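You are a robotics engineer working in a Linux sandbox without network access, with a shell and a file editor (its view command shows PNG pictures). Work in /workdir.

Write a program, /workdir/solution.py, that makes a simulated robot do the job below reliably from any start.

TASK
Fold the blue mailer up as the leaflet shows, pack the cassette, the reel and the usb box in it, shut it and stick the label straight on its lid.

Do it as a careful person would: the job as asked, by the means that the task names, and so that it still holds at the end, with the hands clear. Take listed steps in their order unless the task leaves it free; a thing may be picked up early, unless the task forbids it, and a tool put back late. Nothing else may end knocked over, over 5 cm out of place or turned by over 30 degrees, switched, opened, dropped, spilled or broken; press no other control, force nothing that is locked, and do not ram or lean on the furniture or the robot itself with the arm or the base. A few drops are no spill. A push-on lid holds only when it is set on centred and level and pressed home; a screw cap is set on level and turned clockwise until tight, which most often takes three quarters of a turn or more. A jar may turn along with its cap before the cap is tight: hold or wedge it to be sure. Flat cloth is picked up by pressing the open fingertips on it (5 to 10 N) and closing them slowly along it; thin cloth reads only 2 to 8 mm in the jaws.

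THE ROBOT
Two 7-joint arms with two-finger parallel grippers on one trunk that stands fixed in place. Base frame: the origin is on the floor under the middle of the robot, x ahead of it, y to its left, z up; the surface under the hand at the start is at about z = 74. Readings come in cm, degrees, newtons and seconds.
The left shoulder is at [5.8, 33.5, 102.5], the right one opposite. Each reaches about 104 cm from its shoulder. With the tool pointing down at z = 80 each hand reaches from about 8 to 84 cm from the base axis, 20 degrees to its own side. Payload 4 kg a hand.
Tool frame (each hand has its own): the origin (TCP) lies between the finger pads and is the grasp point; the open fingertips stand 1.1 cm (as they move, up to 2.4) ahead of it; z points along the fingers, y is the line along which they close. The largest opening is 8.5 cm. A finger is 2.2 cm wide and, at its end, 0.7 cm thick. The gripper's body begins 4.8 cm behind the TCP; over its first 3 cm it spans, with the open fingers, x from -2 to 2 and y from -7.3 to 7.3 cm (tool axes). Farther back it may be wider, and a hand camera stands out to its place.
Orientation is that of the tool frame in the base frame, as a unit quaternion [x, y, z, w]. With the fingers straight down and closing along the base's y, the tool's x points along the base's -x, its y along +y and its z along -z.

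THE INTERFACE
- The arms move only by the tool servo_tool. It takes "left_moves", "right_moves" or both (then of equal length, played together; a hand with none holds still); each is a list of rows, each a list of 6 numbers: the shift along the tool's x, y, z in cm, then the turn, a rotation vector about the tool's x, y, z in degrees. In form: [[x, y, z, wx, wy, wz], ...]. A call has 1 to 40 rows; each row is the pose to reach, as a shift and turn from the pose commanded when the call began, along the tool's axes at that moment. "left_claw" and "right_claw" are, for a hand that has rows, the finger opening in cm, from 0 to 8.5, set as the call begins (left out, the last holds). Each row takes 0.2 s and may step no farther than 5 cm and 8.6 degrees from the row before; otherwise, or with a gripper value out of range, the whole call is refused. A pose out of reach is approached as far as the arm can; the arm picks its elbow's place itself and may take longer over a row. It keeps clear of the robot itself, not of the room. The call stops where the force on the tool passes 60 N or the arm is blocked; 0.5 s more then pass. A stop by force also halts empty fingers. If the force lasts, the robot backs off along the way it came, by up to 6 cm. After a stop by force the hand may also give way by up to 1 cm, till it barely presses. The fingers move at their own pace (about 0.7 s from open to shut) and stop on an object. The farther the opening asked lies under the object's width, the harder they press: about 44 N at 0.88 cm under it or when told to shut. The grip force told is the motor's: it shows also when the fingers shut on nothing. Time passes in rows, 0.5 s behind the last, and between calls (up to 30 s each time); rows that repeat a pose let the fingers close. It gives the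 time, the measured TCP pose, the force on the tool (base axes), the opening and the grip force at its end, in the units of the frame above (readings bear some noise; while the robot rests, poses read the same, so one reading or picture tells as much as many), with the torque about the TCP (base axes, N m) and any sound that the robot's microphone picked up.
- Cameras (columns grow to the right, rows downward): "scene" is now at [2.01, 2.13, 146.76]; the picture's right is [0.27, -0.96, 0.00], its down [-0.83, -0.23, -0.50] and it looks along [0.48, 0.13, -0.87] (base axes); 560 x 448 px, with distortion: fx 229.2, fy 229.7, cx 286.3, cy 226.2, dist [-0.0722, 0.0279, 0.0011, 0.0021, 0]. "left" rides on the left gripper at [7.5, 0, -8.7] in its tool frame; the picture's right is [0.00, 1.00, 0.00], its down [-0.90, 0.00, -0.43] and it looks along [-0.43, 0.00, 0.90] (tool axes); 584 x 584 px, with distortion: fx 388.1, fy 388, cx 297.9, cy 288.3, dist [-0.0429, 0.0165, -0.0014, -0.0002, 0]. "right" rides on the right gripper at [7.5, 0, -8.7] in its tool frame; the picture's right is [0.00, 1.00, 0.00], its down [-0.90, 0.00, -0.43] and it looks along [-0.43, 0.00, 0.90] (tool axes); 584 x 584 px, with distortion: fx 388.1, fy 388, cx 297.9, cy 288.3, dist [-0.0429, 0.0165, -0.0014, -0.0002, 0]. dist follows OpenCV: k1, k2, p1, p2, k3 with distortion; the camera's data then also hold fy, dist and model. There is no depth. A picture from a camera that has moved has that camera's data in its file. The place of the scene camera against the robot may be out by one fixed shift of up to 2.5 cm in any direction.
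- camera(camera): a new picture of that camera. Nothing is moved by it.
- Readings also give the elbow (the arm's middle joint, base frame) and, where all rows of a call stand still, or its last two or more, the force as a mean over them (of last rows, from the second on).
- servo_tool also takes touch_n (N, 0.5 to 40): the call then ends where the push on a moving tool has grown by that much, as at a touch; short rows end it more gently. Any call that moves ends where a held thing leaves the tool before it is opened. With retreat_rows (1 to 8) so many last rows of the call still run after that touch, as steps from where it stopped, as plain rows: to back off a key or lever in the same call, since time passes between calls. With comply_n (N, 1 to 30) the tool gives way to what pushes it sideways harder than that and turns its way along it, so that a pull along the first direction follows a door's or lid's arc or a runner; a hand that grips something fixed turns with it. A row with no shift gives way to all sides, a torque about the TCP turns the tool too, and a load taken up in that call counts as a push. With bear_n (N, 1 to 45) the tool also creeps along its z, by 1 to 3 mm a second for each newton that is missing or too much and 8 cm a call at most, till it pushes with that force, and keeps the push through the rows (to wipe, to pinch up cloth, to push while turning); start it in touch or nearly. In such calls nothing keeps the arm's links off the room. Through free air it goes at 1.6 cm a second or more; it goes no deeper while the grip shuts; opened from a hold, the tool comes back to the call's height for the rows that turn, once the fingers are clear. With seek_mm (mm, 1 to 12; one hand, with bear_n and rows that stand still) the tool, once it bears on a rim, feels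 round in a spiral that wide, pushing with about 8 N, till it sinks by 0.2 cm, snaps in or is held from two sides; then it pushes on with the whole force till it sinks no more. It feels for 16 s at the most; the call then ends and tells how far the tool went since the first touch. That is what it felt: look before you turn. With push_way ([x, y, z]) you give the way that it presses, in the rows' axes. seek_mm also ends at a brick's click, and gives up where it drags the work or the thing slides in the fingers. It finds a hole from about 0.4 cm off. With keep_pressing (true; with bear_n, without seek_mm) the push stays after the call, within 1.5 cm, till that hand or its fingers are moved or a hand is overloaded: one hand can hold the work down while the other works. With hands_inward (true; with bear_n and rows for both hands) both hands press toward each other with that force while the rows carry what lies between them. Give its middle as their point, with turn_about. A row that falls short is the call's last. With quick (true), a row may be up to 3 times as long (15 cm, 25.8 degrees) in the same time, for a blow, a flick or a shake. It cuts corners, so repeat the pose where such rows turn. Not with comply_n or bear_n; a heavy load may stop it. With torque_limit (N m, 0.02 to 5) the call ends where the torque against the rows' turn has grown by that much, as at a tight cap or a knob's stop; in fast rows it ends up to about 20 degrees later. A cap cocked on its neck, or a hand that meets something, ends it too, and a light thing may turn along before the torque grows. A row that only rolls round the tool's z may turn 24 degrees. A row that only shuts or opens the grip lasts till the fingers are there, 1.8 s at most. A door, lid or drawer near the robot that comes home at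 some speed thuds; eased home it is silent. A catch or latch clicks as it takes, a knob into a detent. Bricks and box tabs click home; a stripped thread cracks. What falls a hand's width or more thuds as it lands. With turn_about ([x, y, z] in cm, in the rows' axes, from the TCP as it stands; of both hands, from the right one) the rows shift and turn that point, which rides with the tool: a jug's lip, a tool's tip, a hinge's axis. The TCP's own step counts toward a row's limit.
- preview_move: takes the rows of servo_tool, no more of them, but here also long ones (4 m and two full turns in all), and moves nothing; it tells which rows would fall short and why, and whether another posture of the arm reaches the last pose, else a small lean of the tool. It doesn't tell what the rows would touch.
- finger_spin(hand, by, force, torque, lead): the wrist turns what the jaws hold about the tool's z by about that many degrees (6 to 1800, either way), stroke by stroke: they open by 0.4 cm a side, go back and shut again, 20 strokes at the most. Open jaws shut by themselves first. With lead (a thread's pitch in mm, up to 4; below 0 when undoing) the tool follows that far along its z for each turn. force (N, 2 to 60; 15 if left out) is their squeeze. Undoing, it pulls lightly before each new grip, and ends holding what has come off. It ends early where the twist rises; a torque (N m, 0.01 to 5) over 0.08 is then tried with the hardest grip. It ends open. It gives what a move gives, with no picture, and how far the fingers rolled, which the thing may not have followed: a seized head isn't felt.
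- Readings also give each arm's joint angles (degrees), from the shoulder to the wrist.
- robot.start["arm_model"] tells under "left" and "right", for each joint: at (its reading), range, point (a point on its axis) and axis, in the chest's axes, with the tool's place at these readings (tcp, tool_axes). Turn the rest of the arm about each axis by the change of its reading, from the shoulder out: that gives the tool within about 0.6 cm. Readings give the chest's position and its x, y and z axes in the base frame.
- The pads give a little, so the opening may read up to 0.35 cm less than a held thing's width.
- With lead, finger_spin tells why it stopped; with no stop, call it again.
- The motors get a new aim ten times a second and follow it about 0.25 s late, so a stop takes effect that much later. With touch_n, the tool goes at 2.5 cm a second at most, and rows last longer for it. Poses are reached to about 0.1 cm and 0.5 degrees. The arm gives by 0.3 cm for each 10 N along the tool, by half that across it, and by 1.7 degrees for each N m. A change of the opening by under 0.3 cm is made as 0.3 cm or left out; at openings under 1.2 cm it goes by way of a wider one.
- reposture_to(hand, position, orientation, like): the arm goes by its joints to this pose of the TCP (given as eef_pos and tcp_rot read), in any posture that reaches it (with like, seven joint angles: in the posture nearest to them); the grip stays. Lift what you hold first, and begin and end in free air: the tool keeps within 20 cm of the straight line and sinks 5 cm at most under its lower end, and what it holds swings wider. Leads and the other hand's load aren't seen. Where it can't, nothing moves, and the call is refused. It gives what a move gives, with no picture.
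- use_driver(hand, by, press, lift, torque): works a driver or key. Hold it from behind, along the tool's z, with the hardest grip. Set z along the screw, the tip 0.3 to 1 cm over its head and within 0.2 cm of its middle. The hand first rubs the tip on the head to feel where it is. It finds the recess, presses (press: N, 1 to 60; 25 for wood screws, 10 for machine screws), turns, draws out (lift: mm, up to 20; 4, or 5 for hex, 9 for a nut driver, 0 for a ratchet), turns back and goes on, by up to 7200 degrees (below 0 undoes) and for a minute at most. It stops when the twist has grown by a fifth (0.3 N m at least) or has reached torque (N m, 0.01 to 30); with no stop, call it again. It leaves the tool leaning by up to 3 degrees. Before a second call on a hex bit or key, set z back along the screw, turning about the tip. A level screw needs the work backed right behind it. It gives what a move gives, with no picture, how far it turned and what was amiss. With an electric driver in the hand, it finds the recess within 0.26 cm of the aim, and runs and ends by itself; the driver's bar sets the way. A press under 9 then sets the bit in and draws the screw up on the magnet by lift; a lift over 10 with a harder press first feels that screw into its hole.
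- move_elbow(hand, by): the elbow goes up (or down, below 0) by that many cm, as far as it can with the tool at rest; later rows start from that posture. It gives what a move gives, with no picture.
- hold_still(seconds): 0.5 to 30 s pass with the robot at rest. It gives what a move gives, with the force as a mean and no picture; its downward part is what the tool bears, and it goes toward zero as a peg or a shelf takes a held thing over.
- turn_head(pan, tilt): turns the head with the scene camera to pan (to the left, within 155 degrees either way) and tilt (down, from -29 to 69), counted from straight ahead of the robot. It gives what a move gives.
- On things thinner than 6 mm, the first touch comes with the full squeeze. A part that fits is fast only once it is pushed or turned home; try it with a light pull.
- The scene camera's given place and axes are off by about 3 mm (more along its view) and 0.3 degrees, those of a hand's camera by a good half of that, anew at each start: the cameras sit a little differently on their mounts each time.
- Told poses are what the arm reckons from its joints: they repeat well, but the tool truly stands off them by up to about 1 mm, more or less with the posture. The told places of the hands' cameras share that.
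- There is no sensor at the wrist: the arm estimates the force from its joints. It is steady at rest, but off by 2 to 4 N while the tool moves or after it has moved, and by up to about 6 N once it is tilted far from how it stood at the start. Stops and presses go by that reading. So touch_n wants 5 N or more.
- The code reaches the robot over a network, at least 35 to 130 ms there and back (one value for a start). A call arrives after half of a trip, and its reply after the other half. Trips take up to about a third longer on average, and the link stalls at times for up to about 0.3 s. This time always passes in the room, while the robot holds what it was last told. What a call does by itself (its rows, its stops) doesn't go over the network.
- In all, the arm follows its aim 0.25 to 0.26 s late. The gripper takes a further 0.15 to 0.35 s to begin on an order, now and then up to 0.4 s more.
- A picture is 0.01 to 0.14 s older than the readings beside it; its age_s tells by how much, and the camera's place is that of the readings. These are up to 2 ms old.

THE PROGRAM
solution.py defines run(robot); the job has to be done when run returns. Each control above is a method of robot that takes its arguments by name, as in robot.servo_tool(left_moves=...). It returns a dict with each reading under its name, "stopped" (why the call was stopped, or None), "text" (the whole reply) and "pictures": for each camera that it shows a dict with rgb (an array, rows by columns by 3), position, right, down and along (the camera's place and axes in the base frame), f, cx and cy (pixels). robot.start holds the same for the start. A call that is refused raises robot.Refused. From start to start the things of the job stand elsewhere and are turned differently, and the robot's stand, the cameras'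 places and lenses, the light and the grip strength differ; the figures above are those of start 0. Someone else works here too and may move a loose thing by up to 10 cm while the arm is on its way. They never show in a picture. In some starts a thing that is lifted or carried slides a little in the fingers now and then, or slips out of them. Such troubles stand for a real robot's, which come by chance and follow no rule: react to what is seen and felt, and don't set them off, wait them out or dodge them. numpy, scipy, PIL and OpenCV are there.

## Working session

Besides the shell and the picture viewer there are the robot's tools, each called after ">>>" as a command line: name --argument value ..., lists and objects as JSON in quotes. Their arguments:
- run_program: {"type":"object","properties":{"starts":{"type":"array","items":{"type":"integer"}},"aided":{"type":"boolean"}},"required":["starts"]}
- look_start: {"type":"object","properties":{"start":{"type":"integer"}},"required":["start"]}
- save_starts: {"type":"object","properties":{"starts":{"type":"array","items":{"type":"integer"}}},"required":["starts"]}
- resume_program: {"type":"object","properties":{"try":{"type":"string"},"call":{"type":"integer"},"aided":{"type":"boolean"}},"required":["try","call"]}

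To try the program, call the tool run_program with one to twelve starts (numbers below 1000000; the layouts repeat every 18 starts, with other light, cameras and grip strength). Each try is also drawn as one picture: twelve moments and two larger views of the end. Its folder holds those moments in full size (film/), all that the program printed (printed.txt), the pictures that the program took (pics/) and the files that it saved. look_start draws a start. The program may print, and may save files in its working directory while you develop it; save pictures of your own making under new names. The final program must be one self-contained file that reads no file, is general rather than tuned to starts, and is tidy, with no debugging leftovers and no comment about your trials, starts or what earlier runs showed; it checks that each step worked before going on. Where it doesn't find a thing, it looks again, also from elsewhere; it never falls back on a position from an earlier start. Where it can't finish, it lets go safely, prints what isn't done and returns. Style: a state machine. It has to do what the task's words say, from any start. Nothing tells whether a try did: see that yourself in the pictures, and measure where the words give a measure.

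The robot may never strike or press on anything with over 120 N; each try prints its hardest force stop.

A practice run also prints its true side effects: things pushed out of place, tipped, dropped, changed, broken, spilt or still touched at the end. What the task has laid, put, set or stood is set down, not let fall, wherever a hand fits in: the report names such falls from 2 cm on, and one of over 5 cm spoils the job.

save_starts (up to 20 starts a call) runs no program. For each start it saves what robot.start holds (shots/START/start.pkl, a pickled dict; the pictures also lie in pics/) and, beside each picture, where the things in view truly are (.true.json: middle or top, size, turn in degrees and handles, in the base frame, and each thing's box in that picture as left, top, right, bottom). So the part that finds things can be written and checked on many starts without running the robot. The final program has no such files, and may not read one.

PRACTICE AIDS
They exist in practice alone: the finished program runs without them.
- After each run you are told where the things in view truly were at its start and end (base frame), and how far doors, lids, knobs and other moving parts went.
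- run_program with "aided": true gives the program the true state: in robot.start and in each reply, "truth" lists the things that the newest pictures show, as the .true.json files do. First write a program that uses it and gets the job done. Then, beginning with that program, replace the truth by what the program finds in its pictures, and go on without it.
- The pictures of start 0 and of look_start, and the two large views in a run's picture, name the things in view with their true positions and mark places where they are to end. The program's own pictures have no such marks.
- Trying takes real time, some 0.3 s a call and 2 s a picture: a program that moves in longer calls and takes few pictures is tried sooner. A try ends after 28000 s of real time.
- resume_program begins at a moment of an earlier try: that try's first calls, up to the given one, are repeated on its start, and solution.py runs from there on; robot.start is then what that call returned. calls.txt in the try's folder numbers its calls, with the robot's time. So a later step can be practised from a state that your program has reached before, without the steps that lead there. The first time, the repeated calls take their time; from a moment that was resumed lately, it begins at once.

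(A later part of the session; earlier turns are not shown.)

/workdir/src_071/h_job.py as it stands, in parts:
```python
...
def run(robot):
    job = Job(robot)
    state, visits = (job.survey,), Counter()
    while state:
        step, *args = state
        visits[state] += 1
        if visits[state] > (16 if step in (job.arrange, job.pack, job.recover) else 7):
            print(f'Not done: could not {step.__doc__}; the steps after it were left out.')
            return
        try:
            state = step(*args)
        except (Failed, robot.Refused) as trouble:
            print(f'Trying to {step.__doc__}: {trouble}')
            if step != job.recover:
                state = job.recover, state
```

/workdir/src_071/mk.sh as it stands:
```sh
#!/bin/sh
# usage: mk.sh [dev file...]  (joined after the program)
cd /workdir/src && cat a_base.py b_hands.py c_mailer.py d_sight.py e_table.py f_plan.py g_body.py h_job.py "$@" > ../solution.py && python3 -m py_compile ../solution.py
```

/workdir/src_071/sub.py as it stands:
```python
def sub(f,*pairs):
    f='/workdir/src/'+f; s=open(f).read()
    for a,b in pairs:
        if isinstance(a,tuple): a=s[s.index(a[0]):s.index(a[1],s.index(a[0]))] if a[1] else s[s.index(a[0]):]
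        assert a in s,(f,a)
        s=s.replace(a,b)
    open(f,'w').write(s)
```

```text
truly, parts that move: blue mailer right lid wing turns from 90 (shut) to 0 (open) degrees: 0 at the start, 0 to 1.4 on the way, 1.3 at the end; blue mailer left wall top turns from 90 (shut) to 0 (open) degrees: 0 at the start, 0 to 0.1 on the way, 0.1 at the end; blue mailer left outer wall turns from 90 (shut) to 0 (open) degrees: -0 at the start, -0 to 2.9 on the way, 0 at the end; blue mailer left inner wall turns from 90 (shut) to 0 (open) degrees: 0 at the start, 0 to 0 on the way, -0 at the end; blue mailer right back ear turns from 90 (shut) to 0 (open) degrees: -0 at the start, -76.6 to 152.2 on the way, 88.3 at the end; blue mailer left back ear turns from 90 (shut) to 0 (open) degrees: 0 at the start, -76.6 to 150.3 on the way, 86.9 at the end; blue mailer left front ear turns from 90 (shut) to 0 (open) degrees: -0 at the start, -76.7 to 154.8 on the way, 89.8 at the end; blue mailer right inner wall turns from 90 (shut) to 0 (open) degrees: 0 at the start, 0 to 44 on the way, 19.6 at the end
Trying to clear the items away and turn the blank square to the robot: the fingers did not get the usb box
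Traceback (most recent call last):
  File "solution.py", line 1865, in run
    state = step(*args)
  File "solution.py", line 1535, in roll_side
    self.expected, b.heard = dict.fromkeys(walls, 90), b.heard * (a0 > 82)
                                                       ~~~~~~~~^~~~~~~~~~~
TypeError: can't multiply sequence by non-int of type 'numpy.bool'

start 211: the program crashed; ended at 446 s after 186 calls; force stops 0; side effects: none; picture: runs/072_start211/film.png
truly, at the start (base frame, cm): blue mailer middle [53.8, -6.5, 74.1], turned -55.0 degrees; cassette middle [60.4, -32.7, 74.8], turned -167.0 degrees; blue mailer inside top [54.1, -6.2, 74.3], turned -55.0 degrees; reel middle [50.0, -33.0, 74.8], turned -67.0 degrees; usb box middle [78.1, -26.0, 74.8], turned -128.0 degrees; label middle [49.7, 35.0, 81.5], turned -89.0 degrees; blue mailer right front ear middle [53.1, -20.9, 74.1], turned to -0.0 degrees (shut 90.0, open 0.0); blue mailer right inner wall middle [65.0, -22.7, 74.1], turned to 0.0 degrees (shut 90.0, open 0.0); blue mailer right wall top middle [63.0, -19.8, 74.1], turned to 0.0 degrees (shut 90.0, open 0.0); blue mailer right outer wall middle [61.0, -16.8, 74.1], turned to -0.0 degrees (shut 90.0, open 0.0); blue mailer left inner wall middle [42.5, 9.7, 74.1], turned to 0.0 degrees (shut 90.0, open 0.0); blue mailer left wall top middle [44.5, 6.8, 74.1], turned to 0.0 degrees (shut 90.0, open 0.0); blue mailer left outer wall middle [46.6, 3.9, 74.1], turned to -0.0 degrees (shut 90.0, open 0.0); blue mailer left back ear middle [54.4, 8.0, 74.1], turned to 0.0 degrees (shut 90.0, open 0.0); blue mailer front wall middle [46.5, -11.5, 74.1], turned to 0.0 degrees (shut 90.0, open 0.0); blue mailer left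 front ear middle [40.0, -2.0, 74.1], turned to -0.0 degrees (shut 90.0, open 0.0)
truly, at the end (base frame, cm): blue mailer middle [52.5, -9.3, 74.1], turned -95.0 degrees; cassette middle [63.9, -33.4, 74.8], turned -90.0 degrees; blue mailer inside top [52.9, -9.3, 74.3], turned -95.0 degrees; reel middle [45.5, -39.0, 74.8], turned -67.0 degrees; usb box middle [78.2, -35.4, 74.8], turned 0.0 degrees; label middle [49.7, 35.0, 81.5], turned -89.0 degrees; blue mailer right lid wing middle [57.6, -20.4, 86.1], turned to 1.2 degrees (shut 90.0, open 0.0); blue mailer left lid wing middle [59.7, 0.7, 86.1], turned to 0.1 degrees (shut 90.0, open 0.0); blue mailer right inner wall middle [50.8, -26.3, 80.8], turned to 17.3 degrees (shut 90.0, open 0.0); blue mailer tuck flap middle [59.9, -10.0, 94.4], turned to 0.8 degrees (shut 90.0, open 0.0); blue mailer right wall top middle [51.0, -24.2, 78.0], turned to 3.4 degrees (shut 90.0, open 0.0); blue mailer lid middle [58.7, -9.8, 86.1], turned to -11.0 degrees (shut 90.0, open 0.0); blue mailer left front ear middle [50.3, 0.0, 77.2], turned to 89.5 degrees (shut 90.0, open 0.0); blue mailer right front ear middle [48.6, -18.0, 77.2], turned to 87.4 degrees (shut 90.0, open 0.0); blue mailer right back ear middle [54.6, -18.6, 77.2], turned to 87.6 degrees (shut 90.0, open 0.0); blue mailer right outer wall middle [51.3, -21.2, 76.0], turned to 34.0 degrees (shut 90.0, open 0.0)
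truly, parts that move: blue mailer right front ear turns from 90 (shut) to 0 (open) degrees: -0 at the start, -77.3 to 149.2 on the way, 87.4 at the end; blue mailer right inner wall turns from 90 (shut) to 0 (open) degrees: 0 at the start, 0 to 39.6 on the way, 17.3 at the end; blue mailer right wall top turns from 90 (shut) to 0 (open) degrees: 0 at the start, 0 to 14.6 on the way, 3.4 at the end; blue mailer right outer wall turns from 90 (shut) to 0 (open) degrees: -0 at the start, -0 to 72.2 on the way, 34 at the end; blue mailer left inner wall turns from 90 (shut) to 0 (open) degrees: 0 at the start, 0 to 0 on the way, 0 at the end; blue mailer left wall top turns from 90 (shut) to 0 (open) degrees: 0 at the start, 0 to 0.2 on the way, 0.2 at the end; blue mailer left outer wall turns from 90 (shut) to 0 (open) degrees: -0 at the start, -0 to 3.2 on the way, 0 at the end; blue mailer left back ear turns from 90 (shut) to 0 (open) degrees: 0 at the start, -75.8 to 149.6 on the way, 86.4 at the end
Traceback (most recent call last):
  File "solution.py", line 1865, in run
    state = step(*args)
  File "solution.py", line 1535, in roll_side
    self.expected, b.heard = dict.fromkeys(walls, 90), b.heard * (a0 > 82)
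                                                       ~~~~~~~~^~~~~~~~~~~
TypeError: can't multiply sequence by non-int of type 'numpy.bool'
```

```bash
cd /workdir/src; diff ../src_070/h_job.py h_job.py; for f in a_base b_hands c_mailer d_sight e_table f_plan g_body; do diff ../src_070/$f.py $f.py; done; cat x_hook.py | head -150
```

```text
222c222
<     def square(self, side):
---
>     def square(self, side, least=87.5):
225c225
<         if min(M.folds['back'], M.folds['front']) > 87.5:
---
>         if min(M.folds['back'], M.folds['front']) > least:
242c242
<         return self.square, side
---
>         return self.square, side, max(least - 1.5, 82)
264c264
<         if M.folds[outer] > 25:
---
>         if M.folds[outer] > 22:
285c285
<         if 'click' in b.heard and a0 > 82 and t0 + i0 > 168:
---
>         if 'click' in b.heard and a0 > 82 and t0 + i0 > 145:
290c290
<         self.expected, b.heard = dict.fromkeys(walls, 90), ''
---
>         self.expected, b.heard = dict.fromkeys(walls, 90), b.heard * (a0 > 82)
0a1,5
> """Folds the blue mailer, packs the cassette, the reel and the usb box, shuts it and sticks the label on its lid.
> 
> The states are the methods of Job, in the order in which they follow each other; run() steps through them.
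> Lengths are in cm, angles in degrees, forces in N. A pose is a position and a matrix of tool axes, in the base frame.
> """


# ---- development hook: logs, truth comparison, resume
import pickle, zlib, base64, sys, time, traceback
OPT = dict(override=False, stop=None, resume=None, fails=2, watch=())
NAMES = {'back wall': 'back', 'front wall': 'front', 'tuck flap': 'tuck'}
for _h in SIDE:
    NAMES.update({f'{_h} outer wall': f'{_h} outer', f'{_h} wall top': f'{_h} top', f'{_h} inner wall': f'{_h} inner', f'{_h} lid wing': f'{_h} wing'})
PIV = {'back': (0, 5.65), 'front': (0, -5.65), 'left outer': (-9.32, 0), 'right outer': (9.32, 0)}
def short(n): return ''.join(w[0] for w in n.split()).upper() if ' ' in n else n
def true_mailer(T, old):
    m = T['blue mailer']; src = [(0, 0)]; dst = [m['centre'][:2]]
    for n, q in PIV.items():
        if n in T: src.append(q); dst.append(T[n]['pivot'][:2])
    src = np.array(src, float); dst = np.array(dst, float)
    s = src - src.mean(0); d = dst - dst.mean(0); a0 = math.radians(m['yaw'])
    a = math.degrees(math.atan2((s[:, 0] * d[:, 1] - s[:, 1] * d[:, 0]).sum() + 60 * math.sin(a0), (s * d).sum() + 60 * math.cos(a0)))
    c = dst.mean(0) - turn(UP, a)[:2, :2] @ src.mean(0)
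    return Mailer(c[0], c[1], wrap(a, old.yaw), {**old.folds, **{n: t['now'] for n, t in T.items() if n in PANELS and 'now' in t}})
class Spy:
    def __init__(s, robot, first):
        s.robot, s.start, s.Refused, s.n, s.servo, s.T, s.when, s.lines, s.t, s.job = robot, robot.start, robot.Refused, first, first, {}, {}, [], 0, None
    def log(s, *a): s.lines.append(' '.join(map(str, a)))
    def fresh(s, since): return {k: v for k, v in s.T.items() if s.when[k] >= since}
    def __getattr__(s, name):
        def call(**k):
            f = sys._getframe(1); chain = []
            while f:
                if f.f_code.co_name in Job.__dict__ or f.f_code.co_name in Worker.__dict__: chain.append(f'{f.f_code.co_name}:{f.f_lineno}')
                f = f.f_back
            s.n += 1
            try: r = getattr(s.robot, name)(**k)
            except s.Refused as e: s.log(' ', s.n, name, 'REFUSED', e); raise
            was = {**s.T, **s.shown}
            for t in r.get('truth') or []:
                n = t['name'].replace('blue mailer ', ''); n = NAMES.get(n, n); s.T[n] = t; s.when[n] = s.n
            if name != 'camera' and 'left_eef_pos' in r:
                s.servo, s.t = s.n, r['time_s']; j = lambda v, d=0: ','.join(f'{x:.{d}f}' for x in v)
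                hs = [h for h in SIDE if h + '_moves' in k or np.linalg.norm(r[h + '_wrist_force']) > 8 or k.get('hand') == h]
                ch = ' '.join(f"{short(n)}={t['now']:.{int(n in OPT['watch'])}f}" for n, t in s.T.items() if 'now' in t and n in was and abs(t['now'] - was[n]['now']) > (0.05 if n in OPT['watch'] else 1.5))
                s.shown = {n: t if f'{short(n)}=' in ch or n not in was else was[n] for n, t in s.T.items() if 'now' in t}
                ch += ''.join(f" {short(n)}@{j(t['centre'], 1)},{t.get('yaw')}t{t.get('tilt')}" for n, t in s.T.items() if n not in PANELS and 'centre' in t and n in was
                              and (np.linalg.norm(vec(*t['centre']) - was[n]['centre']) > 0.25 or abs(t.get('yaw', 0) - was[n].get('yaw', 0)) > 1.5))
                s.log(' ', s.n, f'{s.t:.0f}s', '<'.join(chain[:2]), ' '.join(f"{h[0]}[{j(r[h + '_eef_pos'], 1)}]F[{j(r[h + '_wrist_force'])}]w{r[h + '_gripper_width']:.2f}g{r[h + '_grip_force']:.0f}" + (f"T[{j(r[h + '_torque'], 2)}]" if OPT['watch'] else '') for h in hs),
                      '|', ch, r['stopped'] or '', ' '.join(re.findall('heard.*|.*out of reach.*', r['text']))[:150])
                s.joints.append((s.n, r['left_joint angles'], r['right_joint angles']))
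            return r
        return call
real_run = run
def run(robot):
    res = OPT['resume'] and min(pickle.loads(zlib.decompress(base64.b64decode(OPT['resume']))), key=lambda r: abs(vec(*r['joints']) - [robot.start[h + '_joint angles'] for h in SIDE]).sum())
    spy = Spy(robot, res['call'] if res else 0); spy.joints = []; spy.shown = {}; spy.fails = 0; looks, states, G = [], [], globals()
    view0, find0, init0, items0 = Worker.view, G['find_mailer'], Worker.__init__, Worker.find_items
    def init(self, robot):
        init0(self, robot); spy.job = self
    def view(self, camera):
        v = view0(self, camera); v.call = spy.n; looks.append(dict(kind='view', call=spy.n, camera=camera, balls=v.balls, trims={k: t.copy() for k, t in self.trims.items()}, by=sys._getframe(1).f_code.co_name, T=spy.fresh(spy.n))); return v
    def find(views, before, changed, fixed):
        t0 = time.process_time(); err = None
        try: M = find0(views, before, changed, fixed)
        except Failed as e: M, err = before.folded(changed), e
        T = spy.fresh(views[0].call); pack = lambda m: (m.x, m.y, m.yaw, dict(m.folds))
        rec = dict(kind='look', calls=[v.call for v in views], guess=pack(before), changed=dict(changed), fixed=set(fixed), found=pack(M), T=T, state=states[-1]['state'] if states else None); looks.append(rec)
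        line = f'LOOK {views[0].call} {M.x:.1f},{M.y:.1f},{M.yaw:.1f} ' + ' '.join(f'{short(n)}={a:.0f}' for n, a in M.folds.items() if abs(a) > 0.6 and n not in fixed) + f' cpu{time.process_time() - t0:.1f} {err or ""}'
        if 'blue mailer' in T:
            W = true_mailer(T, M); rec['true'] = pack(W)
            bad = {n: W.folds[n] - M.folds[n] for n in PANELS if abs(W.folds[n] - M.folds[n]) > 2.5 and n not in fixed}
            line += f' || off {W.x - M.x:.2f},{W.y - M.y:.2f},{W.yaw - M.yaw:.1f} ' + ' '.join(f'{short(n)}{d:+.0f}' for n, d in bad.items())
            if err or max(abs(W.x - M.x), abs(W.y - M.y), abs(W.yaw - M.yaw) / 4) > 0.4 or any(abs(d) > 10 for d in bad.values()):
                line += ' BAD'
                if OPT['override']: M, err = W, None
        spy.log(line)
        if err: raise err
        return M
    def find_items(self):
        n0 = spy.n; items0(self); T = spy.fresh(n0)
        spy.log('ITEMS', *[f"{short(n)}:{m[0]:.1f},{m[1]:.1f},{a:.0f}" + (f"(off {T[n]['centre'][0] - m[0]:.1f},{T[n]['centre'][1] - m[1]:.1f},{wrap(T[n]['yaw'] - a, 0, 180) * (n != 'reel'):.0f})" if n in T else '') for n, (m, a) in self.items.items()])
    Worker.__init__, Worker.view, G['find_mailer'], Worker.find_items = init, view, find, find_items
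    def save():
        open('log.txt', 'w').write('\n'.join(spy.lines) + '\n'); pickle.dump(dict(looks=looks, states=states, joints=spy.joints, T=spy.T), open('dev.pkl', 'wb'))
    def traced(name, fn):
        def step(self, *args):
            if res and not states:
                self.trims.update(res['trims']); self.mailer = Mailer(*res['mailer']); self.table = Table.__new__(Table); self.table.__dict__.update(pickle.loads(zlib.decompress(res['table'])))
                self.places = self.table.places(); self.__dict__.update(res['rest']); states.append(res)
                self.scene = self.view('scene') if res['state'][0] in ('arrange', 'pack') else None
                return (getattr(self, res['state'][0]), *res['state'][1:])
            M = self.mailer; raw = args; args = tuple(a for a in args if isinstance(a, str))
            states.append(dict(call=spy.servo, state=(name, *args), trims={k: t.copy() for k, t in self.trims.items()}, mailer=M and (M.x, M.y, M.yaw, dict(M.folds)), table=self.table and zlib.compress(pickle.dumps(self.table.__dict__)),
                               rest=pickle.loads(pickle.dumps({k: v for k, v in self.__dict__.items() if k not in ('hands', 'trims', 'mailer', 'table', 'places', 'scene')}))))
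            spy.log('STATE', len(states) - 1, name, *args, f'call {spy.servo} t {spy.t:.0f}'); save()
            if len(states) > OPT.get('states', 999): return None
            if OPT['stop'] and ' '.join((name, *args)).startswith(OPT['stop']): return None
            try: return fn(self, *raw)
            except (Failed, robot.Refused) as e:
                spy.log('FAILED', e); spy.fails += 1
                if spy.fails > OPT['fails']: print(e); return None
                raise
        step.__doc__ = fn.__doc__; step.__name__ = name
        return step
    for name, fn in list(Job.__dict__.items()):
        if callable(fn) and fn.__doc__ and fn.__doc__[0].islower(): setattr(Job, name, traced(name, fn))
    try: real_run(spy)
    except Exception: spy.log(traceback.format_exc()); print(traceback.format_exc()[-400:])
    finally: save()
```

```bash
cd /workdir/src && cat > /tmp/e.py <<'E'
from sub import sub
sub('h_job.py',("b.heard * (a0 > 82)", "b.heard if a0 > 82 else ''"),
 ("        except (Failed, robot.Refused) as trouble:\n", "        except (Failed, robot.Refused, ValueError, IndexError) as trouble:  # the last two: a picture held nothing to measure\n"))
E
PYTHONPATH=. python3 /tmp/e.py && ./mk.sh && cat fake2.py | head -90; cd /tmp; timeout 500 python3 /workdir/src/fake2.py 8 back_wall 2>&1 | tail -40
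```

```text
"""Runs the whole state machine on a kinematic stand-in: python3 fake2.py LAYOUT [state names to report]"""
import sys, pickle, runpy, types, inspect, numpy as np
sys.path.insert(0,'/workdir/src')
from fake import *
import os; ENV=os.environ.get('ENV')
class Fake2(Fake):
    def __init__(s,G,n):
        L=pickle.load(open('/workdir/dev/layouts.pkl','rb'))[n]; Fake.__init__(s,G,n,G['Mailer'](*L['M'])); s.L=L; T=L['T']; s.grip={'left':0,'right':0}
        s.items={k:(np.array([*T[k]['centre'][:2],T[k]['centre'][2]+.8]),T[k]['yaw']) for k in G['ITEMS']}; s.quiet=False
        s.leaf=T.get('leaflet') or dict(centre={6:[73,55,87],7:[78,50,87]}[n],yaw=-90)
    def reply(s):
        r=Fake.reply(s)
        for h in s.arm: r[h+'_elbow']=s.arm[h].fk(s.q[h])[2][3]; r[h+'_grip_force']=20
        for h in s.arm:
            if s.w[h]==0.3: r[h+'_gripper_width']=0.9
            if round(s.w[h],2) in (3.7,4.7,4.9,4.82): r[h+'_gripper_width']+=0.5
        r['text']='heard: click'; return r
    def note(s,k,v):
        if ENV and not (k[1] in ('FENCE','FEEDER','LEAFLET','UNREACHED','near','far','joint','pole','table','reel','usb box','cassette') or (s.M.folds['lid']>80 and k[0]!='hands' and s.pose['right'][0][1]>s.M.y)): return
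        Fake.note(s,k,v)
    def turn_head(s,**k): return {}
    def reposture_to(s,hand,position,orientation,like):
        s.pose[hand]=np.array(position),Rot.from_quat(orientation).as_matrix(); s.q[hand]=s.arm[hand].ik(*s.pose[hand],np.radians(like))[0]; return s.reply()
    def extra(s,h,W,names):
        G=s.G; t=s.L['table']; T=s.L['T']; out={}
        def box(c,yaw,half): d=abs((W-c)@G['turn'](G['UP'],yaw))-half; return np.linalg.norm(d.clip(0),axis=1)+np.minimum(d.max(1),0)
        out['FENCE']=box(np.array([t['far']+1,t['right']+100,74]),0,np.array([1,100,11.3]))
        out['FEEDER']=box(np.array(T['label feeder']['centre']),T['label feeder']['yaw'],np.array([6,5.9,3.75]))
        P=(W-[*s.leaf['centre'][:2],74])@G['turn'](G['UP'],s.leaf['yaw']); u=unit([11.65,27.5]); a=(P[:,1]+9.65)*u[0]+P[:,2]*u[1]; n=(P[:,1]+9.65)*u[1]-P[:,2]*u[0]
        d=abs(np.c_[P[:,0],a-15,n-1.5])-[21,15,1.5]; out['LEAFLET']=np.linalg.norm(d.clip(0),axis=1)+np.minimum(d.max(1),0)
        for k,(m,yaw) in s.job.items.items(): out[k]=box(m-[0,0,.8],yaw,np.array([*G['ITEMS'][k].max(0),.8]))+(0.8 if k=='reel' else 0)
        for k,d in out.items(): i=d.argmin(); s.note((h,k,names[i].replace('pad','tip')),d[i])
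def main(n,only):
    G=runpy.run_path('/workdir/solution.py')['Job'].survey.__globals__; f=Fake2(G,n); Mailer=G['Mailer']; Job=G['Job']; Hands=G['Hands']
    for name in('tip_at','face_push','edge_push'):
        def wrapf(fn):
            def g(self,*a,**k):
                r=fn(self,*a,**k); f.states[tuple(np.round(r[0],2))]=self; return r
            return g
        setattr(Mailer,name,wrapf(getattr(Mailer,name)))
    old=Hands.pushing
    def pushing(self,hand,pose,force):
        r=old(self,hand,pose,force); f.give[hand][tuple(np.round(r[0],2))]=r[0]-pose[0]; return r
    Hands.pushing=pushing; Hands.load=lambda self,h: -12*unit(self.aim[h][0]*[1,1,0]*0+[f.job.mailer.x,f.job.mailer.y,0]-self.aim[h][0]*[1,1,0])
    def press(self,hand,pose,way,force): self.go(hand,self.pushing(hand,pose,force*way)); return pose[0]
    Hands.press=press
    move=Hands.move
    def moved(self,*a,**k):
        fr=[x for x in inspect.stack(0) if x.function in Job.__dict__]; name=fr[0].function if fr else '?'
        f.check=not only or any(x.function in only for x in fr)
        r=move(self,*a,**k)
        sub=[x for x in inspect.stack(0) if x.function in G['Worker'].__dict__]
        if f.check: f.report(f"{name}{'>'+sub[-1].function if sub else ''}:{fr[0].lineno if fr else ''}")
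        f.log={}; return r
    Hands.move=moved
    def survey(self):
        f.job=self; self.go_home(); self.mailer=f.M; t=G['Table'].__new__(G['Table']); t.__dict__.update(f.L['table']); self.table=t; t.label_place=lambda v:t.label if self.skew is None else None; self.places=t.places(); return self.arrange,
    def find_items(self):
        f.items.update(self.items); self.go_home(); self.items={k:v for k,v in f.items.items() if k not in self.packed}; self.scene=1
    Job.label_on_lid=lambda self,h:(np.zeros(3),0); Job.label_on_feeder=lambda self,m,y:(m,y); Job.holds_label=lambda self:self.skew is not None and not self.laid
    Job.survey=survey; Job.find_items=find_items; Job.view=lambda self,c:types.SimpleNamespace(dark=0); Job.with_scene=lambda self,v,t:[v]; G['fit_label']=lambda v,g,m,yaw:(m,yaw,1)
    def find(views,guess,changed,fixed): f.M=guess.folded({**changed,'base':0}); return f.M
    slide=Job.slide
    def slid(self,path):
        old=self.mailer; f.items.update(self.items); slide(self,path); M=self.mailer
        f.items={k:((M.point(*((m-old.point(0,0))@old.frame()[0])),y+M.yaw-old.yaw) if G['rides'](old,m) else (m,y)) for k,(m,y) in f.items.items()}
    Job.slide=slid
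    look=Job.look
    def looked(self): f.M=self.mailer.folded({**self.expected,'base':0}); look(self)
    Job.look=looked; G['find_mailer']=find
    G['fit_item']=lambda views,name,near,reach:(*f.job.items[name],1)
    G['fit_slab']=lambda views,o,th,near,reach,yaws:(near,float(np.median(yaws)),0 if reach==0.6 else 1)
    run=G.get('real_run',G['run']); run(f); print('time',round(f.t))
if __name__=='__main__':
    for n in sys.argv[1].split(','): print('LAYOUT',n); main(int(n),sys.argv[2:])
LAYOUT 8
161 back_wall:1403: r:tuck/link+ 0.3
164 back_wall:1404: r:tuck/link+ -0.1[7.0,23.4,8.8]
173 back_wall:1408: r:lid/link- 0.2, r:right wing/link+ 0.3, r:right wing/link- 0.2[6.4,25.4,3.2], r:tuck/link- 0.1[5.7,10.9,17.3]
176 back_wall:1409: l:lid/box -0.1[-3.5,-2.8,0.2], l:lid/link- 0.2, l:tuck/body -0.1[-3.5,-2.8,0.2], l:tuck/box -0.1[-3.5,-2.8,0.2], r:right wing/link+ 0.3
180 back_wall:1411: l:lid/link+ -0.1[-3.5,-2.8,0.2], l:lid/link- -0.1[-3.5,-2.8,0.2]
196 back_wall:1414: l:lid/box -0.1[-3.5,-2.8,0.2], l:lid/link- 0.2, l:tuck/box -0.1[-3.5,-2.8,0.2], r:lid/link- 0.3, r:right wing/link+ 0.3, r:right wing/link- -0.1[6.4,8.7,8.5]
time 763
```

```bash
cd /workdir && md5sum solution.py
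```

```text
89c5fd11f5d62118be61b2f478d50c21  solution.py
```

>>> run_program --starts '[212,213,214,215,216,217,218,219,220,221,222,223]' --aided false

```text
start 212: the program ran to its end; ended at 629 s after 397 calls; force stops 0; side effects: none; picture: runs/073_start212/film.png
truly, at the start (base frame, cm): blue mailer middle [52.3, 4.8, 74.1], turned -123.0 degrees; cassette middle [59.8, -31.7, 74.8], turned 130.0 degrees; blue mailer inside top [52.6, 4.6, 74.3], turned -123.0 degrees; reel middle [52.3, -18.3, 74.8], turned 63.0 degrees; usb box middle [70.5, -22.6, 74.8], turned -99.0 degrees; label middle [50.3, 38.8, 81.5], turned -72.0 degrees; blue mailer left front ear middle [51.1, 19.3, 74.1], turned to -0.0 degrees (shut 90.0, open 0.0); label feeder middle [53.8, 40.0, 77.7], turned -72.0 degrees; blue mailer left outer wall middle [59.1, 15.5, 74.1], turned to -0.0 degrees (shut 90.0, open 0.0); blue mailer left wall top middle [61.0, 18.5, 74.1], turned to 0.0 degrees (shut 90.0, open 0.0); blue mailer left inner wall middle [62.9, 21.4, 74.1], turned to 0.0 degrees (shut 90.0, open 0.0); blue mailer front wall middle [44.8, 9.6, 74.1], turned to 0.0 degrees (shut 90.0, open 0.0); blue mailer left back ear middle [65.9, 9.8, 74.1], turned to 0.0 degrees (shut 90.0, open 0.0); blue mailer back wall middle [59.8, 0.0, 74.1], turned to -0.0 degrees (shut 90.0, open 0.0); blue mailer right front ear middle [38.7, -0.1, 74.1], turned to -0.0 degrees (shut 90.0, open 0.0); blue mailer right inner wall middle [41.6, -11.8, 74.1], turned to 0.0 degrees (shut 90.0, open 0.0)
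truly, at the end (base frame, cm): blue mailer middle [52.3, 4.8, 74.1], turned -123.0 degrees; cassette middle [59.8, -31.7, 74.8], turned 130.0 degrees; blue mailer inside top [52.6, 4.6, 74.3], turned -123.0 degrees; reel middle [47.8, -14.6, 76.7], turned -87.0 degrees; usb box middle [70.5, -22.6, 74.8], turned -99.0 degrees; label middle [50.3, 38.8, 81.5], turned -72.0 degrees; label feeder middle [53.8, 40.0, 77.7], turned -72.0 degrees; blue mailer right lid wing middle [61.4, -13.6, 74.1], turned to 0.0 degrees (shut 90.0, open 0.0); blue mailer tuck flap middle [74.2, -9.2, 74.1], turned to 0.0 degrees (shut 90.0, open 0.0); blue mailer left front ear middle [51.1, 19.3, 74.1], turned to -0.0 degrees (shut 90.0, open 0.0); blue mailer right back ear middle [53.5, -9.6, 74.1], turned to -0.0 degrees (shut 90.0, open 0.0); blue mailer lid middle [67.1, -4.7, 74.1], turned to 0.0 degrees (shut 90.0, open 0.0); pen pot middle [95.0, -25.0, 80.9], turned 90.0 degrees; blue mailer left inner wall middle [62.9, 21.4, 74.1], turned to 0.0 degrees (shut 90.0, open 0.0); leaflet middle [73.1, 50.0, 87.3], turned -90.0 degrees; blue mailer left wall top middle [61.0, 18.5, 74.1], turned to 0.0 degrees (shut 90.0, open 0.0)
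truly, parts that move: blue mailer left front ear turns from 90 (shut) to 0 (open) degrees: -0 at the start, -0 to -0 on the way, -0 at the end; blue mailer left outer wall turns from 90 (shut) to 0 (open) degrees: -0 at the start, -0 to -0 on the way, -0 at the end; blue mailer left wall top turns from 90 (shut) to 0 (open) degrees: 0 at the start, 0 to 0 on the way, 0 at the end; blue mailer left inner wall turns from 90 (shut) to 0 (open) degrees: 0 at the start, 0 to 0 on the way, 0 at the end; blue mailer front wall turns from 90 (shut) to 0 (open) degrees: 0 at the start, 0 to 0 on the way, -0 at the end; blue mailer left back ear turns from 90 (shut) to 0 (open) degrees: 0 at the start, 0 to 0 on the way, 0 at the end; blue mailer back wall turns from 90 (shut) to 0 (open) degrees: -0 at the start, -0 to -0 on the way, -0 at the end; blue mailer right front ear turns from 90 (shut) to 0 (open) degrees: -0 at the start, -0 to -0 on the way, -0 at the end
Trying to clear the items away and turn the blank square to the robot: the fingers did not get the reel
Not done: could not clear the items away and turn the blank square to the robot; the steps after it were left out.

start 213: the program ran to its end; ended at 1043 s after 462 calls; force stops 0; side effects: reel was let fall 2 cm into its place; picture: runs/073_start213/film.png
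truly, at the start (base frame, cm): blue mailer middle [39.0, -4.8, 74.1], turned -103.0 degrees; cassette middle [52.5, -30.5, 74.8], turned -63.0 degrees; blue mailer inside top [39.4, -4.9, 74.3], turned -103.0 degrees; reel middle [57.5, -41.0, 74.8], turned 33.0 degrees; usb box middle [68.9, -38.3, 74.8], turned -83.0 degrees; label middle [45.3, 32.8, 81.5], turned -98.0 degrees; blue mailer left back ear middle [50.1, 4.5, 74.1], turned to 0.0 degrees (shut 90.0, open 0.0); blue mailer left outer wall middle [41.8, 7.5, 74.1], turned to -0.0 degrees (shut 90.0, open 0.0); blue mailer left wall top middle [42.6, 11.0, 74.1], turned to 0.0 degrees (shut 90.0, open 0.0); blue mailer back wall middle [47.7, -6.8, 74.1], turned to -0.0 degrees (shut 90.0, open 0.0); blue mailer left inner wall middle [43.4, 14.4, 74.1], turned to 0.0 degrees (shut 90.0, open 0.0); blue mailer left lid wing middle [58.6, 1.6, 74.1], turned to 0.0 degrees (shut 90.0, open 0.0); blue mailer left front ear middle [33.0, 8.4, 74.1], turned to -0.0 degrees (shut 90.0, open 0.0); blue mailer lid middle [56.2, -8.7, 74.1], turned to -0.0 degrees (shut 90.0, open 0.0); blue mailer front wall middle [30.3, -2.8, 74.1], turned to 0.0 degrees (shut 90.0, open 0.0); blue mailer right back ear middle [45.0, -17.9, 74.1], turned to 0.0 degrees (shut 90.0, open 0.0)
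truly, at the end (base frame, cm): blue mailer middle [39.6, -5.3, 74.1], turned -92.0 degrees; reel middle [46.9, -20.5, 74.8], turned 153.0 degrees; usb box middle [41.1, -0.3, 75.1], turned 1.0 degrees; label middle [45.3, 32.8, 81.5], turned -98.0 degrees; blue mailer right wall top middle [39.2, -14.3, 80.7], turned to 90.2 degrees (shut 90.0, open 0.0); blue mailer left wall top middle [39.9, 3.7, 80.6], turned to 91.2 degrees (shut 90.0, open 0.0); blue mailer right lid wing middle [39.1, -13.0, 78.8], turned to 101.4 degrees (shut 90.0, open 0.0); blue mailer left lid wing middle [39.6, 2.0, 79.0], turned to 111.4 degrees (shut 90.0, open 0.0); blue mailer right outer wall middle [39.2, -14.7, 77.4], turned to 89.6 degrees (shut 90.0, open 0.0); blue mailer right inner wall middle [39.2, -14.0, 77.5], turned to 89.1 degrees (shut 90.0, open 0.0); blue mailer left outer wall middle [39.9, 4.0, 77.4], turned to 89.6 degrees (shut 90.0, open 0.0); blue mailer left inner wall middle [39.9, 3.3, 77.4], turned to 88.1 degrees (shut 90.0, open 0.0); blue mailer lid middle [39.6, -5.3, 81.2], turned to 83.3 degrees (shut 90.0, open 0.0); blue mailer tuck flap middle [34.2, -5.1, 78.8], turned to 95.8 degrees (shut 90.0, open 0.0); blue mailer back wall middle [45.1, -5.5, 77.4], turned to 91.1 degrees (shut 90.0, open 0.0); blue mailer front wall middle [33.9, -5.1, 77.4], turned to 89.6 degrees (shut 90.0, open 0.0)
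truly, parts that move: blue mailer left back ear turns from 90 (shut) to 0 (open) degrees: 0 at the start, -76.3 to 150.2 on the way, 89.5 at the end; blue mailer left outer wall turns from 90 (shut) to 0 (open) degrees: -0 at the start, -0 to 90.4 on the way, 89.6 at the end; blue mailer left wall top turns from 90 (shut) to 0 (open) degrees: 0 at the start, 0 to 98 on the way, 91.2 at the end; blue mailer back wall turns from 90 (shut) to 0 (open) degrees: -0 at the start, -0 to 160.5 on the way, 91.1 at the end; blue mailer left inner wall turns from 90 (shut) to 0 (open) degrees: 0 at the start, 0 to 102.4 on the way, 88.1 at the end; blue mailer left lid wing turns from 90 (shut) to 0 (open) degrees: 0 at the start, 0 to 172 on the way, 111.4 at the end; blue mailer left front ear turns from 90 (shut) to 0 (open) degrees: -0 at the start, -76.8 to 153.5 on the way, 89.5 at the end; blue mailer lid turns from 90 (shut) to 0 (open) degrees: -0 at the start, -45 to 83.5 on the way, 83.3 at the end
Trying to shut the lid with its flaps inside: the left hand was stopped: stopped in row 24 (left hand): the arm was blocked; the commanded pose is now the measured one
Not done: could not shut the lid with its flaps inside; the steps after it were left out.

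start 214: the program ran to its end; ended at 947 s after 441 calls; force stops 0; side effects: none; picture: runs/073_start214/film.png
truly, at the start (base frame, cm): blue mailer middle [50.7, 6.7, 74.2], turned -157.0 degrees; cassette middle [45.8, -29.1, 74.8], turned 154.0 degrees; blue mailer inside top [50.9, 6.3, 74.3], turned -157.0 degrees; reel middle [59.2, -32.9, 74.8], turned -157.0 degrees; usb box middle [70.4, -24.0, 74.8], turned -135.0 degrees; label middle [35.7, 29.3, 81.5], turned -102.0 degrees; label feeder middle [39.4, 28.6, 77.7], turned -102.0 degrees; blue mailer front wall middle [47.2, 14.8, 74.2], turned to -0.0 degrees (shut 90.0, open 0.0); blue mailer left front ear middle [57.8, 19.3, 74.2], turned to -0.0 degrees (shut 90.0, open 0.0); blue mailer left outer wall middle [62.3, 11.7, 74.2], turned to 0.0 degrees (shut 90.0, open 0.0); blue mailer left wall top middle [65.6, 13.1, 74.2], turned to -0.0 degrees (shut 90.0, open 0.0); blue mailer right front ear middle [36.7, 10.2, 74.2], turned to -0.0 degrees (shut 90.0, open 0.0); blue mailer left inner wall middle [68.8, 14.5, 74.2], turned to -0.0 degrees (shut 90.0, open 0.0); leaflet middle [63.4, 44.3, 87.3], turned -100.0 degrees; blue mailer right lid wing middle [48.0, -13.7, 74.2], turned to -0.0 degrees (shut 90.0, open 0.0); blue mailer right outer wall middle [39.1, 1.7, 74.2], turned to 0.0 degrees (shut 90.0, open 0.0)
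truly, at the end (base frame, cm): blue mailer middle [45.5, -13.7, 74.1], turned -89.0 degrees; label middle [45.7, -15.9, 80.6], turned -89.0 degrees; blue mailer right wall top middle [45.7, -22.7, 80.6], turned to 91.3 degrees (shut 90.0, open 0.0); label feeder middle [39.4, 28.6, 77.7], turned -102.0 degrees; blue mailer right outer wall middle [45.7, -23.1, 77.4], turned to 89.6 degrees (shut 90.0, open 0.0); blue mailer right lid wing middle [45.8, -21.4, 78.1], turned to 101.7 degrees (shut 90.0, open 0.0); blue mailer right inner wall middle [45.7, -22.4, 77.4], turned to 88.1 degrees (shut 90.0, open 0.0); blue mailer right front ear middle [42.5, -22.8, 77.3], turned to 89.5 degrees (shut 90.0, open 0.0); leaflet middle [66.8, 44.2, 87.3], turned -92.0 degrees; blue mailer lid middle [45.6, -13.7, 80.4], turned to 91.4 degrees (shut 90.0, open 0.0); blue mailer back wall middle [51.1, -13.6, 77.4], turned to 91.0 degrees (shut 90.0, open 0.0); blue mailer front wall middle [39.8, -13.8, 77.4], turned to 89.4 degrees (shut 90.0, open 0.0); blue mailer tuck flap middle [40.1, -13.8, 77.3], turned to 88.1 degrees (shut 90.0, open 0.0); blue mailer left wall top middle [45.3, -4.7, 80.6], turned to 91.2 degrees (shut 90.0, open 0.0); blue mailer left lid wing middle [45.5, -6.0, 78.1], turned to 101.7 degrees (shut 90.0, open 0.0); blue mailer left inner wall middle [45.3, -5.1, 77.4], turned to 88.1 degrees (shut 90.0, open 0.0)
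truly, parts that move: blue mailer front wall turns from 90 (shut) to 0 (open) degrees: -0 at the start, -0 to 160.9 on the way, 89.4 at the end; blue mailer left front ear turns from 90 (shut) to 0 (open) degrees: -0 at the start, -77.5 to 153.2 on the way, 89.5 at the end; blue mailer left outer wall turns from 90 (shut) to 0 (open) degrees: 0 at the start, 0 to 90.4 on the way, 89.6 at the end; blue mailer left wall top turns from 90 (shut) to 0 (open) degrees: -0 at the start, -0 to 98.9 on the way, 91.2 at the end; blue mailer right front ear turns from 90 (shut) to 0 (open) degrees: -0 at the start, -77.5 to 151.1 on the way, 89.5 at the end; blue mailer left inner wall turns from 90 (shut) to 0 (open) degrees: -0 at the start, -0 to 109.6 on the way, 88.1 at the end; blue mailer right lid wing turns from 90 (shut) to 0 (open) degrees: -0 at the start, -0 to 172 on the way, 101.7 at the end; blue mailer right outer wall turns from 90 (shut) to 0 (open) degrees: 0 at the start, 0 to 90.4 on the way, 89.6 at the end

start 215: the program ran to its end; ended at 799 s after 398 calls; force stops 0; side effects: none; picture: runs/073_start215/film.png
truly, at the start (base frame, cm): blue mailer middle [50.9, -5.9, 74.1], turned -119.0 degrees; cassette middle [78.3, -16.9, 75.1], turned 6.0 degrees; blue mailer inside top [51.2, -6.1, 74.3], turned -119.0 degrees; reel middle [52.9, -30.1, 74.8], turned 21.0 degrees; usb box middle [73.3, -26.0, 75.1], turned 134.0 degrees; label middle [40.5, 36.3, 81.5], turned -97.0 degrees; blue mailer right back ear middle [53.0, -20.2, 74.1], turned to -0.0 degrees (shut 90.0, open 0.0); blue mailer right lid wing middle [61.3, -23.6, 74.2], turned to 0.0 degrees (shut 90.0, open 0.0); blue mailer right inner wall middle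 [41.4, -23.1, 74.1], turned to 0.0 degrees (shut 90.0, open 0.0); blue mailer right wall top middle [43.1, -20.1, 74.1], turned to 0.0 degrees (shut 90.0, open 0.0); blue mailer right outer wall middle [44.8, -16.9, 74.1], turned to -0.0 degrees (shut 90.0, open 0.0); blue mailer left front ear middle [48.7, 8.4, 74.1], turned to -0.0 degrees (shut 90.0, open 0.0); blue mailer front wall middle [43.1, -1.6, 74.1], turned to 0.0 degrees (shut 90.0, open 0.0); blue mailer left outer wall middle [56.9, 5.2, 74.1], turned to -0.0 degrees (shut 90.0, open 0.0); blue mailer left wall top middle [58.7, 8.3, 74.1], turned to 0.0 degrees (shut 90.0, open 0.0); blue mailer back wall middle [58.7, -10.1, 74.1], turned to -0.0 degrees (shut 90.0, open 0.0)
truly, at the end (base frame, cm): blue mailer middle [49.7, -8.0, 74.1], turned -101.0 degrees; cassette middle [37.8, -35.3, 74.8], turned 180.0 degrees; blue mailer inside top [50.0, -8.1, 74.3], turned -101.0 degrees; reel middle [65.1, -32.5, 74.8], turned -43.0 degrees; usb box middle [74.4, -34.5, 74.8], turned -180.0 degrees; label middle [40.5, 36.3, 81.5], turned -97.0 degrees; blue mailer right lid wing middle [53.6, -19.6, 86.1], turned to 1.2 degrees (shut 90.0, open 0.0); blue mailer tuck flap middle [56.8, -9.4, 94.4], turned to 0.8 degrees (shut 90.0, open 0.0); blue mailer left lid wing middle [57.7, 1.2, 86.1], turned to 0.1 degrees (shut 90.0, open 0.0); blue mailer lid middle [55.7, -9.2, 86.1], turned to -10.1 degrees (shut 90.0, open 0.0); blue mailer left front ear middle [48.4, 1.4, 77.2], turned to 89.3 degrees (shut 90.0, open 0.0); blue mailer right front ear middle [44.9, -16.4, 77.2], turned to 88.3 degrees (shut 90.0, open 0.0); blue mailer right back ear middle [50.9, -17.5, 77.2], turned to 88.8 degrees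 (shut 90.0, open 0.0); blue mailer left back ear middle [54.4, 0.3, 77.2], turned to 87.7 degrees (shut 90.0, open 0.0); blue mailer right inner wall middle [45.9, -27.2, 75.1], turned to 17.5 degrees (shut 90.0, open 0.0); blue mailer right wall top middle [46.5, -23.9, 74.2], turned to -0.0 degrees (shut 90.0, open 0.0)
truly, parts that move: blue mailer right back ear turns from 90 (shut) to 0 (open) degrees: -0 at the start, -75.4 to 152.8 on the way, 88.8 at the end; blue mailer right lid wing turns from 90 (shut) to 0 (open) degrees: 0 at the start, 0 to 1.3 on the way, 1.2 at the end; blue mailer right inner wall turns from 90 (shut) to 0 (open) degrees: 0 at the start, 0 to 42.6 on the way, 17.5 at the end; blue mailer right wall top turns from 90 (shut) to 0 (open) degrees: 0 at the start, 0 to 11.4 on the way, -0 at the end; blue mailer right outer wall turns from 90 (shut) to 0 (open) degrees: -0 at the start, -0 to 1 on the way, -0 at the end; blue mailer left front ear turns from 90 (shut) to 0 (open) degrees: -0 at the start, -74.7 to 153.6 on the way, 89.3 at the end; blue mailer front wall turns from 90 (shut) to 0 (open) degrees: 0 at the start, 0 to 160 on the way, 92.1 at the end; blue mailer left outer wall turns from 90 (shut) to 0 (open) degrees: -0 at the start, -0 to 2.3 on the way, 0 at the end
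Trying to clear the items away and turn the blank square to the robot: the reel slipped out of the fingers
Trying to get a side wall off the table: the right hand was stopped: stopped in row 3 (right hand): the force on the tool changed by as much as was asked; the commanded pose now lies on the row's line, as far along as the tool got
Trying to get a side wall off the table: the right hand was stopped: stopped in row 2 (right hand): the force on the tool changed by as much as was asked; the commanded pose now lies on the row's line, as far along as the tool got
Trying to get a side wall off the table: the right hand was stopped: stopped in row 2 (right hand): the force on the tool changed by as much as was asked; the commanded pose now lies on the row's line, as far along as the tool got
Trying to get a side wall off the table: the right hand was stopped: stopped in row 2 (right hand): the force on the tool changed by as much as was asked; the commanded pose now lies on the row's line, as far along as the tool got
Trying to get a side wall off the table: the right hand was stopped: stopped in row 3 (right hand): the force on the tool changed by as much as was asked; the commanded pose now lies on the row's line, as far along as the tool got
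Trying to get a side wall off the table: the right hand was stopped: stopped in row 3 (right hand): the force on the tool changed by as much as was asked; the commanded pose now lies on the row's line, as far along as the tool got
Not done: could not get a side wall off the table; the steps after it were left out.

start 216: the program ran to its end; ended at 1004 s after 478 calls; force stops 0; side effects: none; picture: runs/073_start216/film.png
truly, at the start (base frame, cm): blue mailer middle [36.4, 7.8, 74.1], turned -84.0 degrees; cassette middle [72.3, -25.6, 74.8], turned -89.0 degrees; blue mailer inside top [36.7, 7.9, 74.3], turned -84.0 degrees; reel middle [40.7, -22.5, 74.8], turned 64.0 degrees; usb box middle [55.3, -14.8, 74.8], turned 44.0 degrees; label middle [41.5, 45.1, 81.5], turned -111.0 degrees; blue mailer right inner wall middle [38.5, -11.8, 74.1], turned to 0.0 degrees (shut 90.0, open 0.0); blue mailer right wall top middle [38.1, -8.3, 74.1], turned to 0.0 degrees (shut 90.0, open 0.0); blue mailer right back ear middle [46.3, -2.7, 74.1], turned to 0.0 degrees (shut 90.0, open 0.0); blue mailer right outer wall middle [37.7, -4.7, 74.1], turned to -0.0 degrees (shut 90.0, open 0.0); blue mailer right lid wing middle [55.1, -0.8, 74.1], turned to 0.0 degrees (shut 90.0, open 0.0); blue mailer left back ear middle [43.8, 20.2, 74.1], turned to 0.0 degrees (shut 90.0, open 0.0); blue mailer left lid wing middle [52.8, 20.3, 74.1], turned to 0.0 degrees (shut 90.0, open 0.0); label feeder middle [45.0, 43.8, 77.7], turned -111.0 degrees; blue mailer left wall top middle [34.6, 23.9, 74.1], turned to 0.0 degrees (shut 90.0, open 0.0); blue mailer left inner wall middle [34.2, 27.4, 74.1], turned to 0.0 degrees (shut 90.0, open 0.0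)
truly, at the end (base frame, cm): label middle [45.8, -10.0, 80.6], turned -90.0 degrees; label feeder middle [45.0, 43.8, 77.7], turned -111.0 degrees; blue mailer right wall top middle [45.6, -16.9, 80.6], turned to 91.6 degrees (shut 90.0, open 0.0); leaflet middle [64.3, 48.5, 87.3], turned -91.0 degrees; blue mailer right outer wall middle [45.6, -17.3, 77.4], turned to 89.6 degrees (shut 90.0, open 0.0); blue mailer right inner wall middle [45.6, -16.6, 77.4], turned to 87.7 degrees (shut 90.0, open 0.0); blue mailer right lid wing middle [45.8, -15.6, 78.1], turned to 101.6 degrees (shut 90.0, open 0.0); blue mailer right front ear middle [42.4, -16.9, 77.3], turned to 89.5 degrees (shut 90.0, open 0.0); blue mailer lid middle [45.7, -7.9, 80.4], turned to 91.5 degrees (shut 90.0, open 0.0); blue mailer back wall middle [51.2, -7.9, 77.4], turned to 90.9 degrees (shut 90.0, open 0.0); blue mailer front wall middle [39.9, -7.9, 77.4], turned to 89.4 degrees (shut 90.0, open 0.0); blue mailer tuck flap middle [40.2, -7.9, 77.3], turned to 88.1 degrees (shut 90.0, open 0.0); blue mailer left wall top middle [45.6, 1.1, 80.6], turned to 91.4 degrees (shut 90.0, open 0.0); blue mailer left outer wall middle [45.6, 1.4, 77.4], turned to 89.6 degrees (shut 90.0, open 0.0); blue mailer left front ear middle [42.4, 1.1, 77.3], turned to 89.5 degrees (shut 90.0, open 0.0); blue mailer left inner wall middle [45.6, 0.7, 77.4], turned to 88.0 degrees (shut 90.0, open 0.0)
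truly, parts that move: blue mailer right inner wall turns from 90 (shut) to 0 (open) degrees: 0 at the start, 0 to 100.1 on the way, 87.7 at the end; blue mailer right wall top turns from 90 (shut) to 0 (open) degrees: 0 at the start, 0 to 97.7 on the way, 91.6 at the end; blue mailer right back ear turns from 90 (shut) to 0 (open) degrees: 0 at the start, -78.1 to 151.3 on the way, 89.5 at the end; blue mailer right outer wall turns from 90 (shut) to 0 (open) degrees: -0 at the start, -0 to 90.4 on the way, 89.6 at the end; blue mailer right lid wing turns from 90 (shut) to 0 (open) degrees: 0 at the start, 0 to 172 on the way, 101.6 at the end; blue mailer left back ear turns from 90 (shut) to 0 (open) degrees: 0 at the start, -78.1 to 151 on the way, 89.5 at the end; blue mailer left lid wing turns from 90 (shut) to 0 (open) degrees: 0 at the start, 0 to 172 on the way, 101.9 at the end; blue mailer left wall top turns from 90 (shut) to 0 (open) degrees: 0 at the start, 0 to 97.8 on the way, 91.4 at the end
Trying to clear the items away and turn the blank square to the robot: the fingers did not get the usb box

start 217: the program ran to its end; ended at 1049 s after 461 calls; force stops 0; side effects: none; picture: runs/073_start217/film.png
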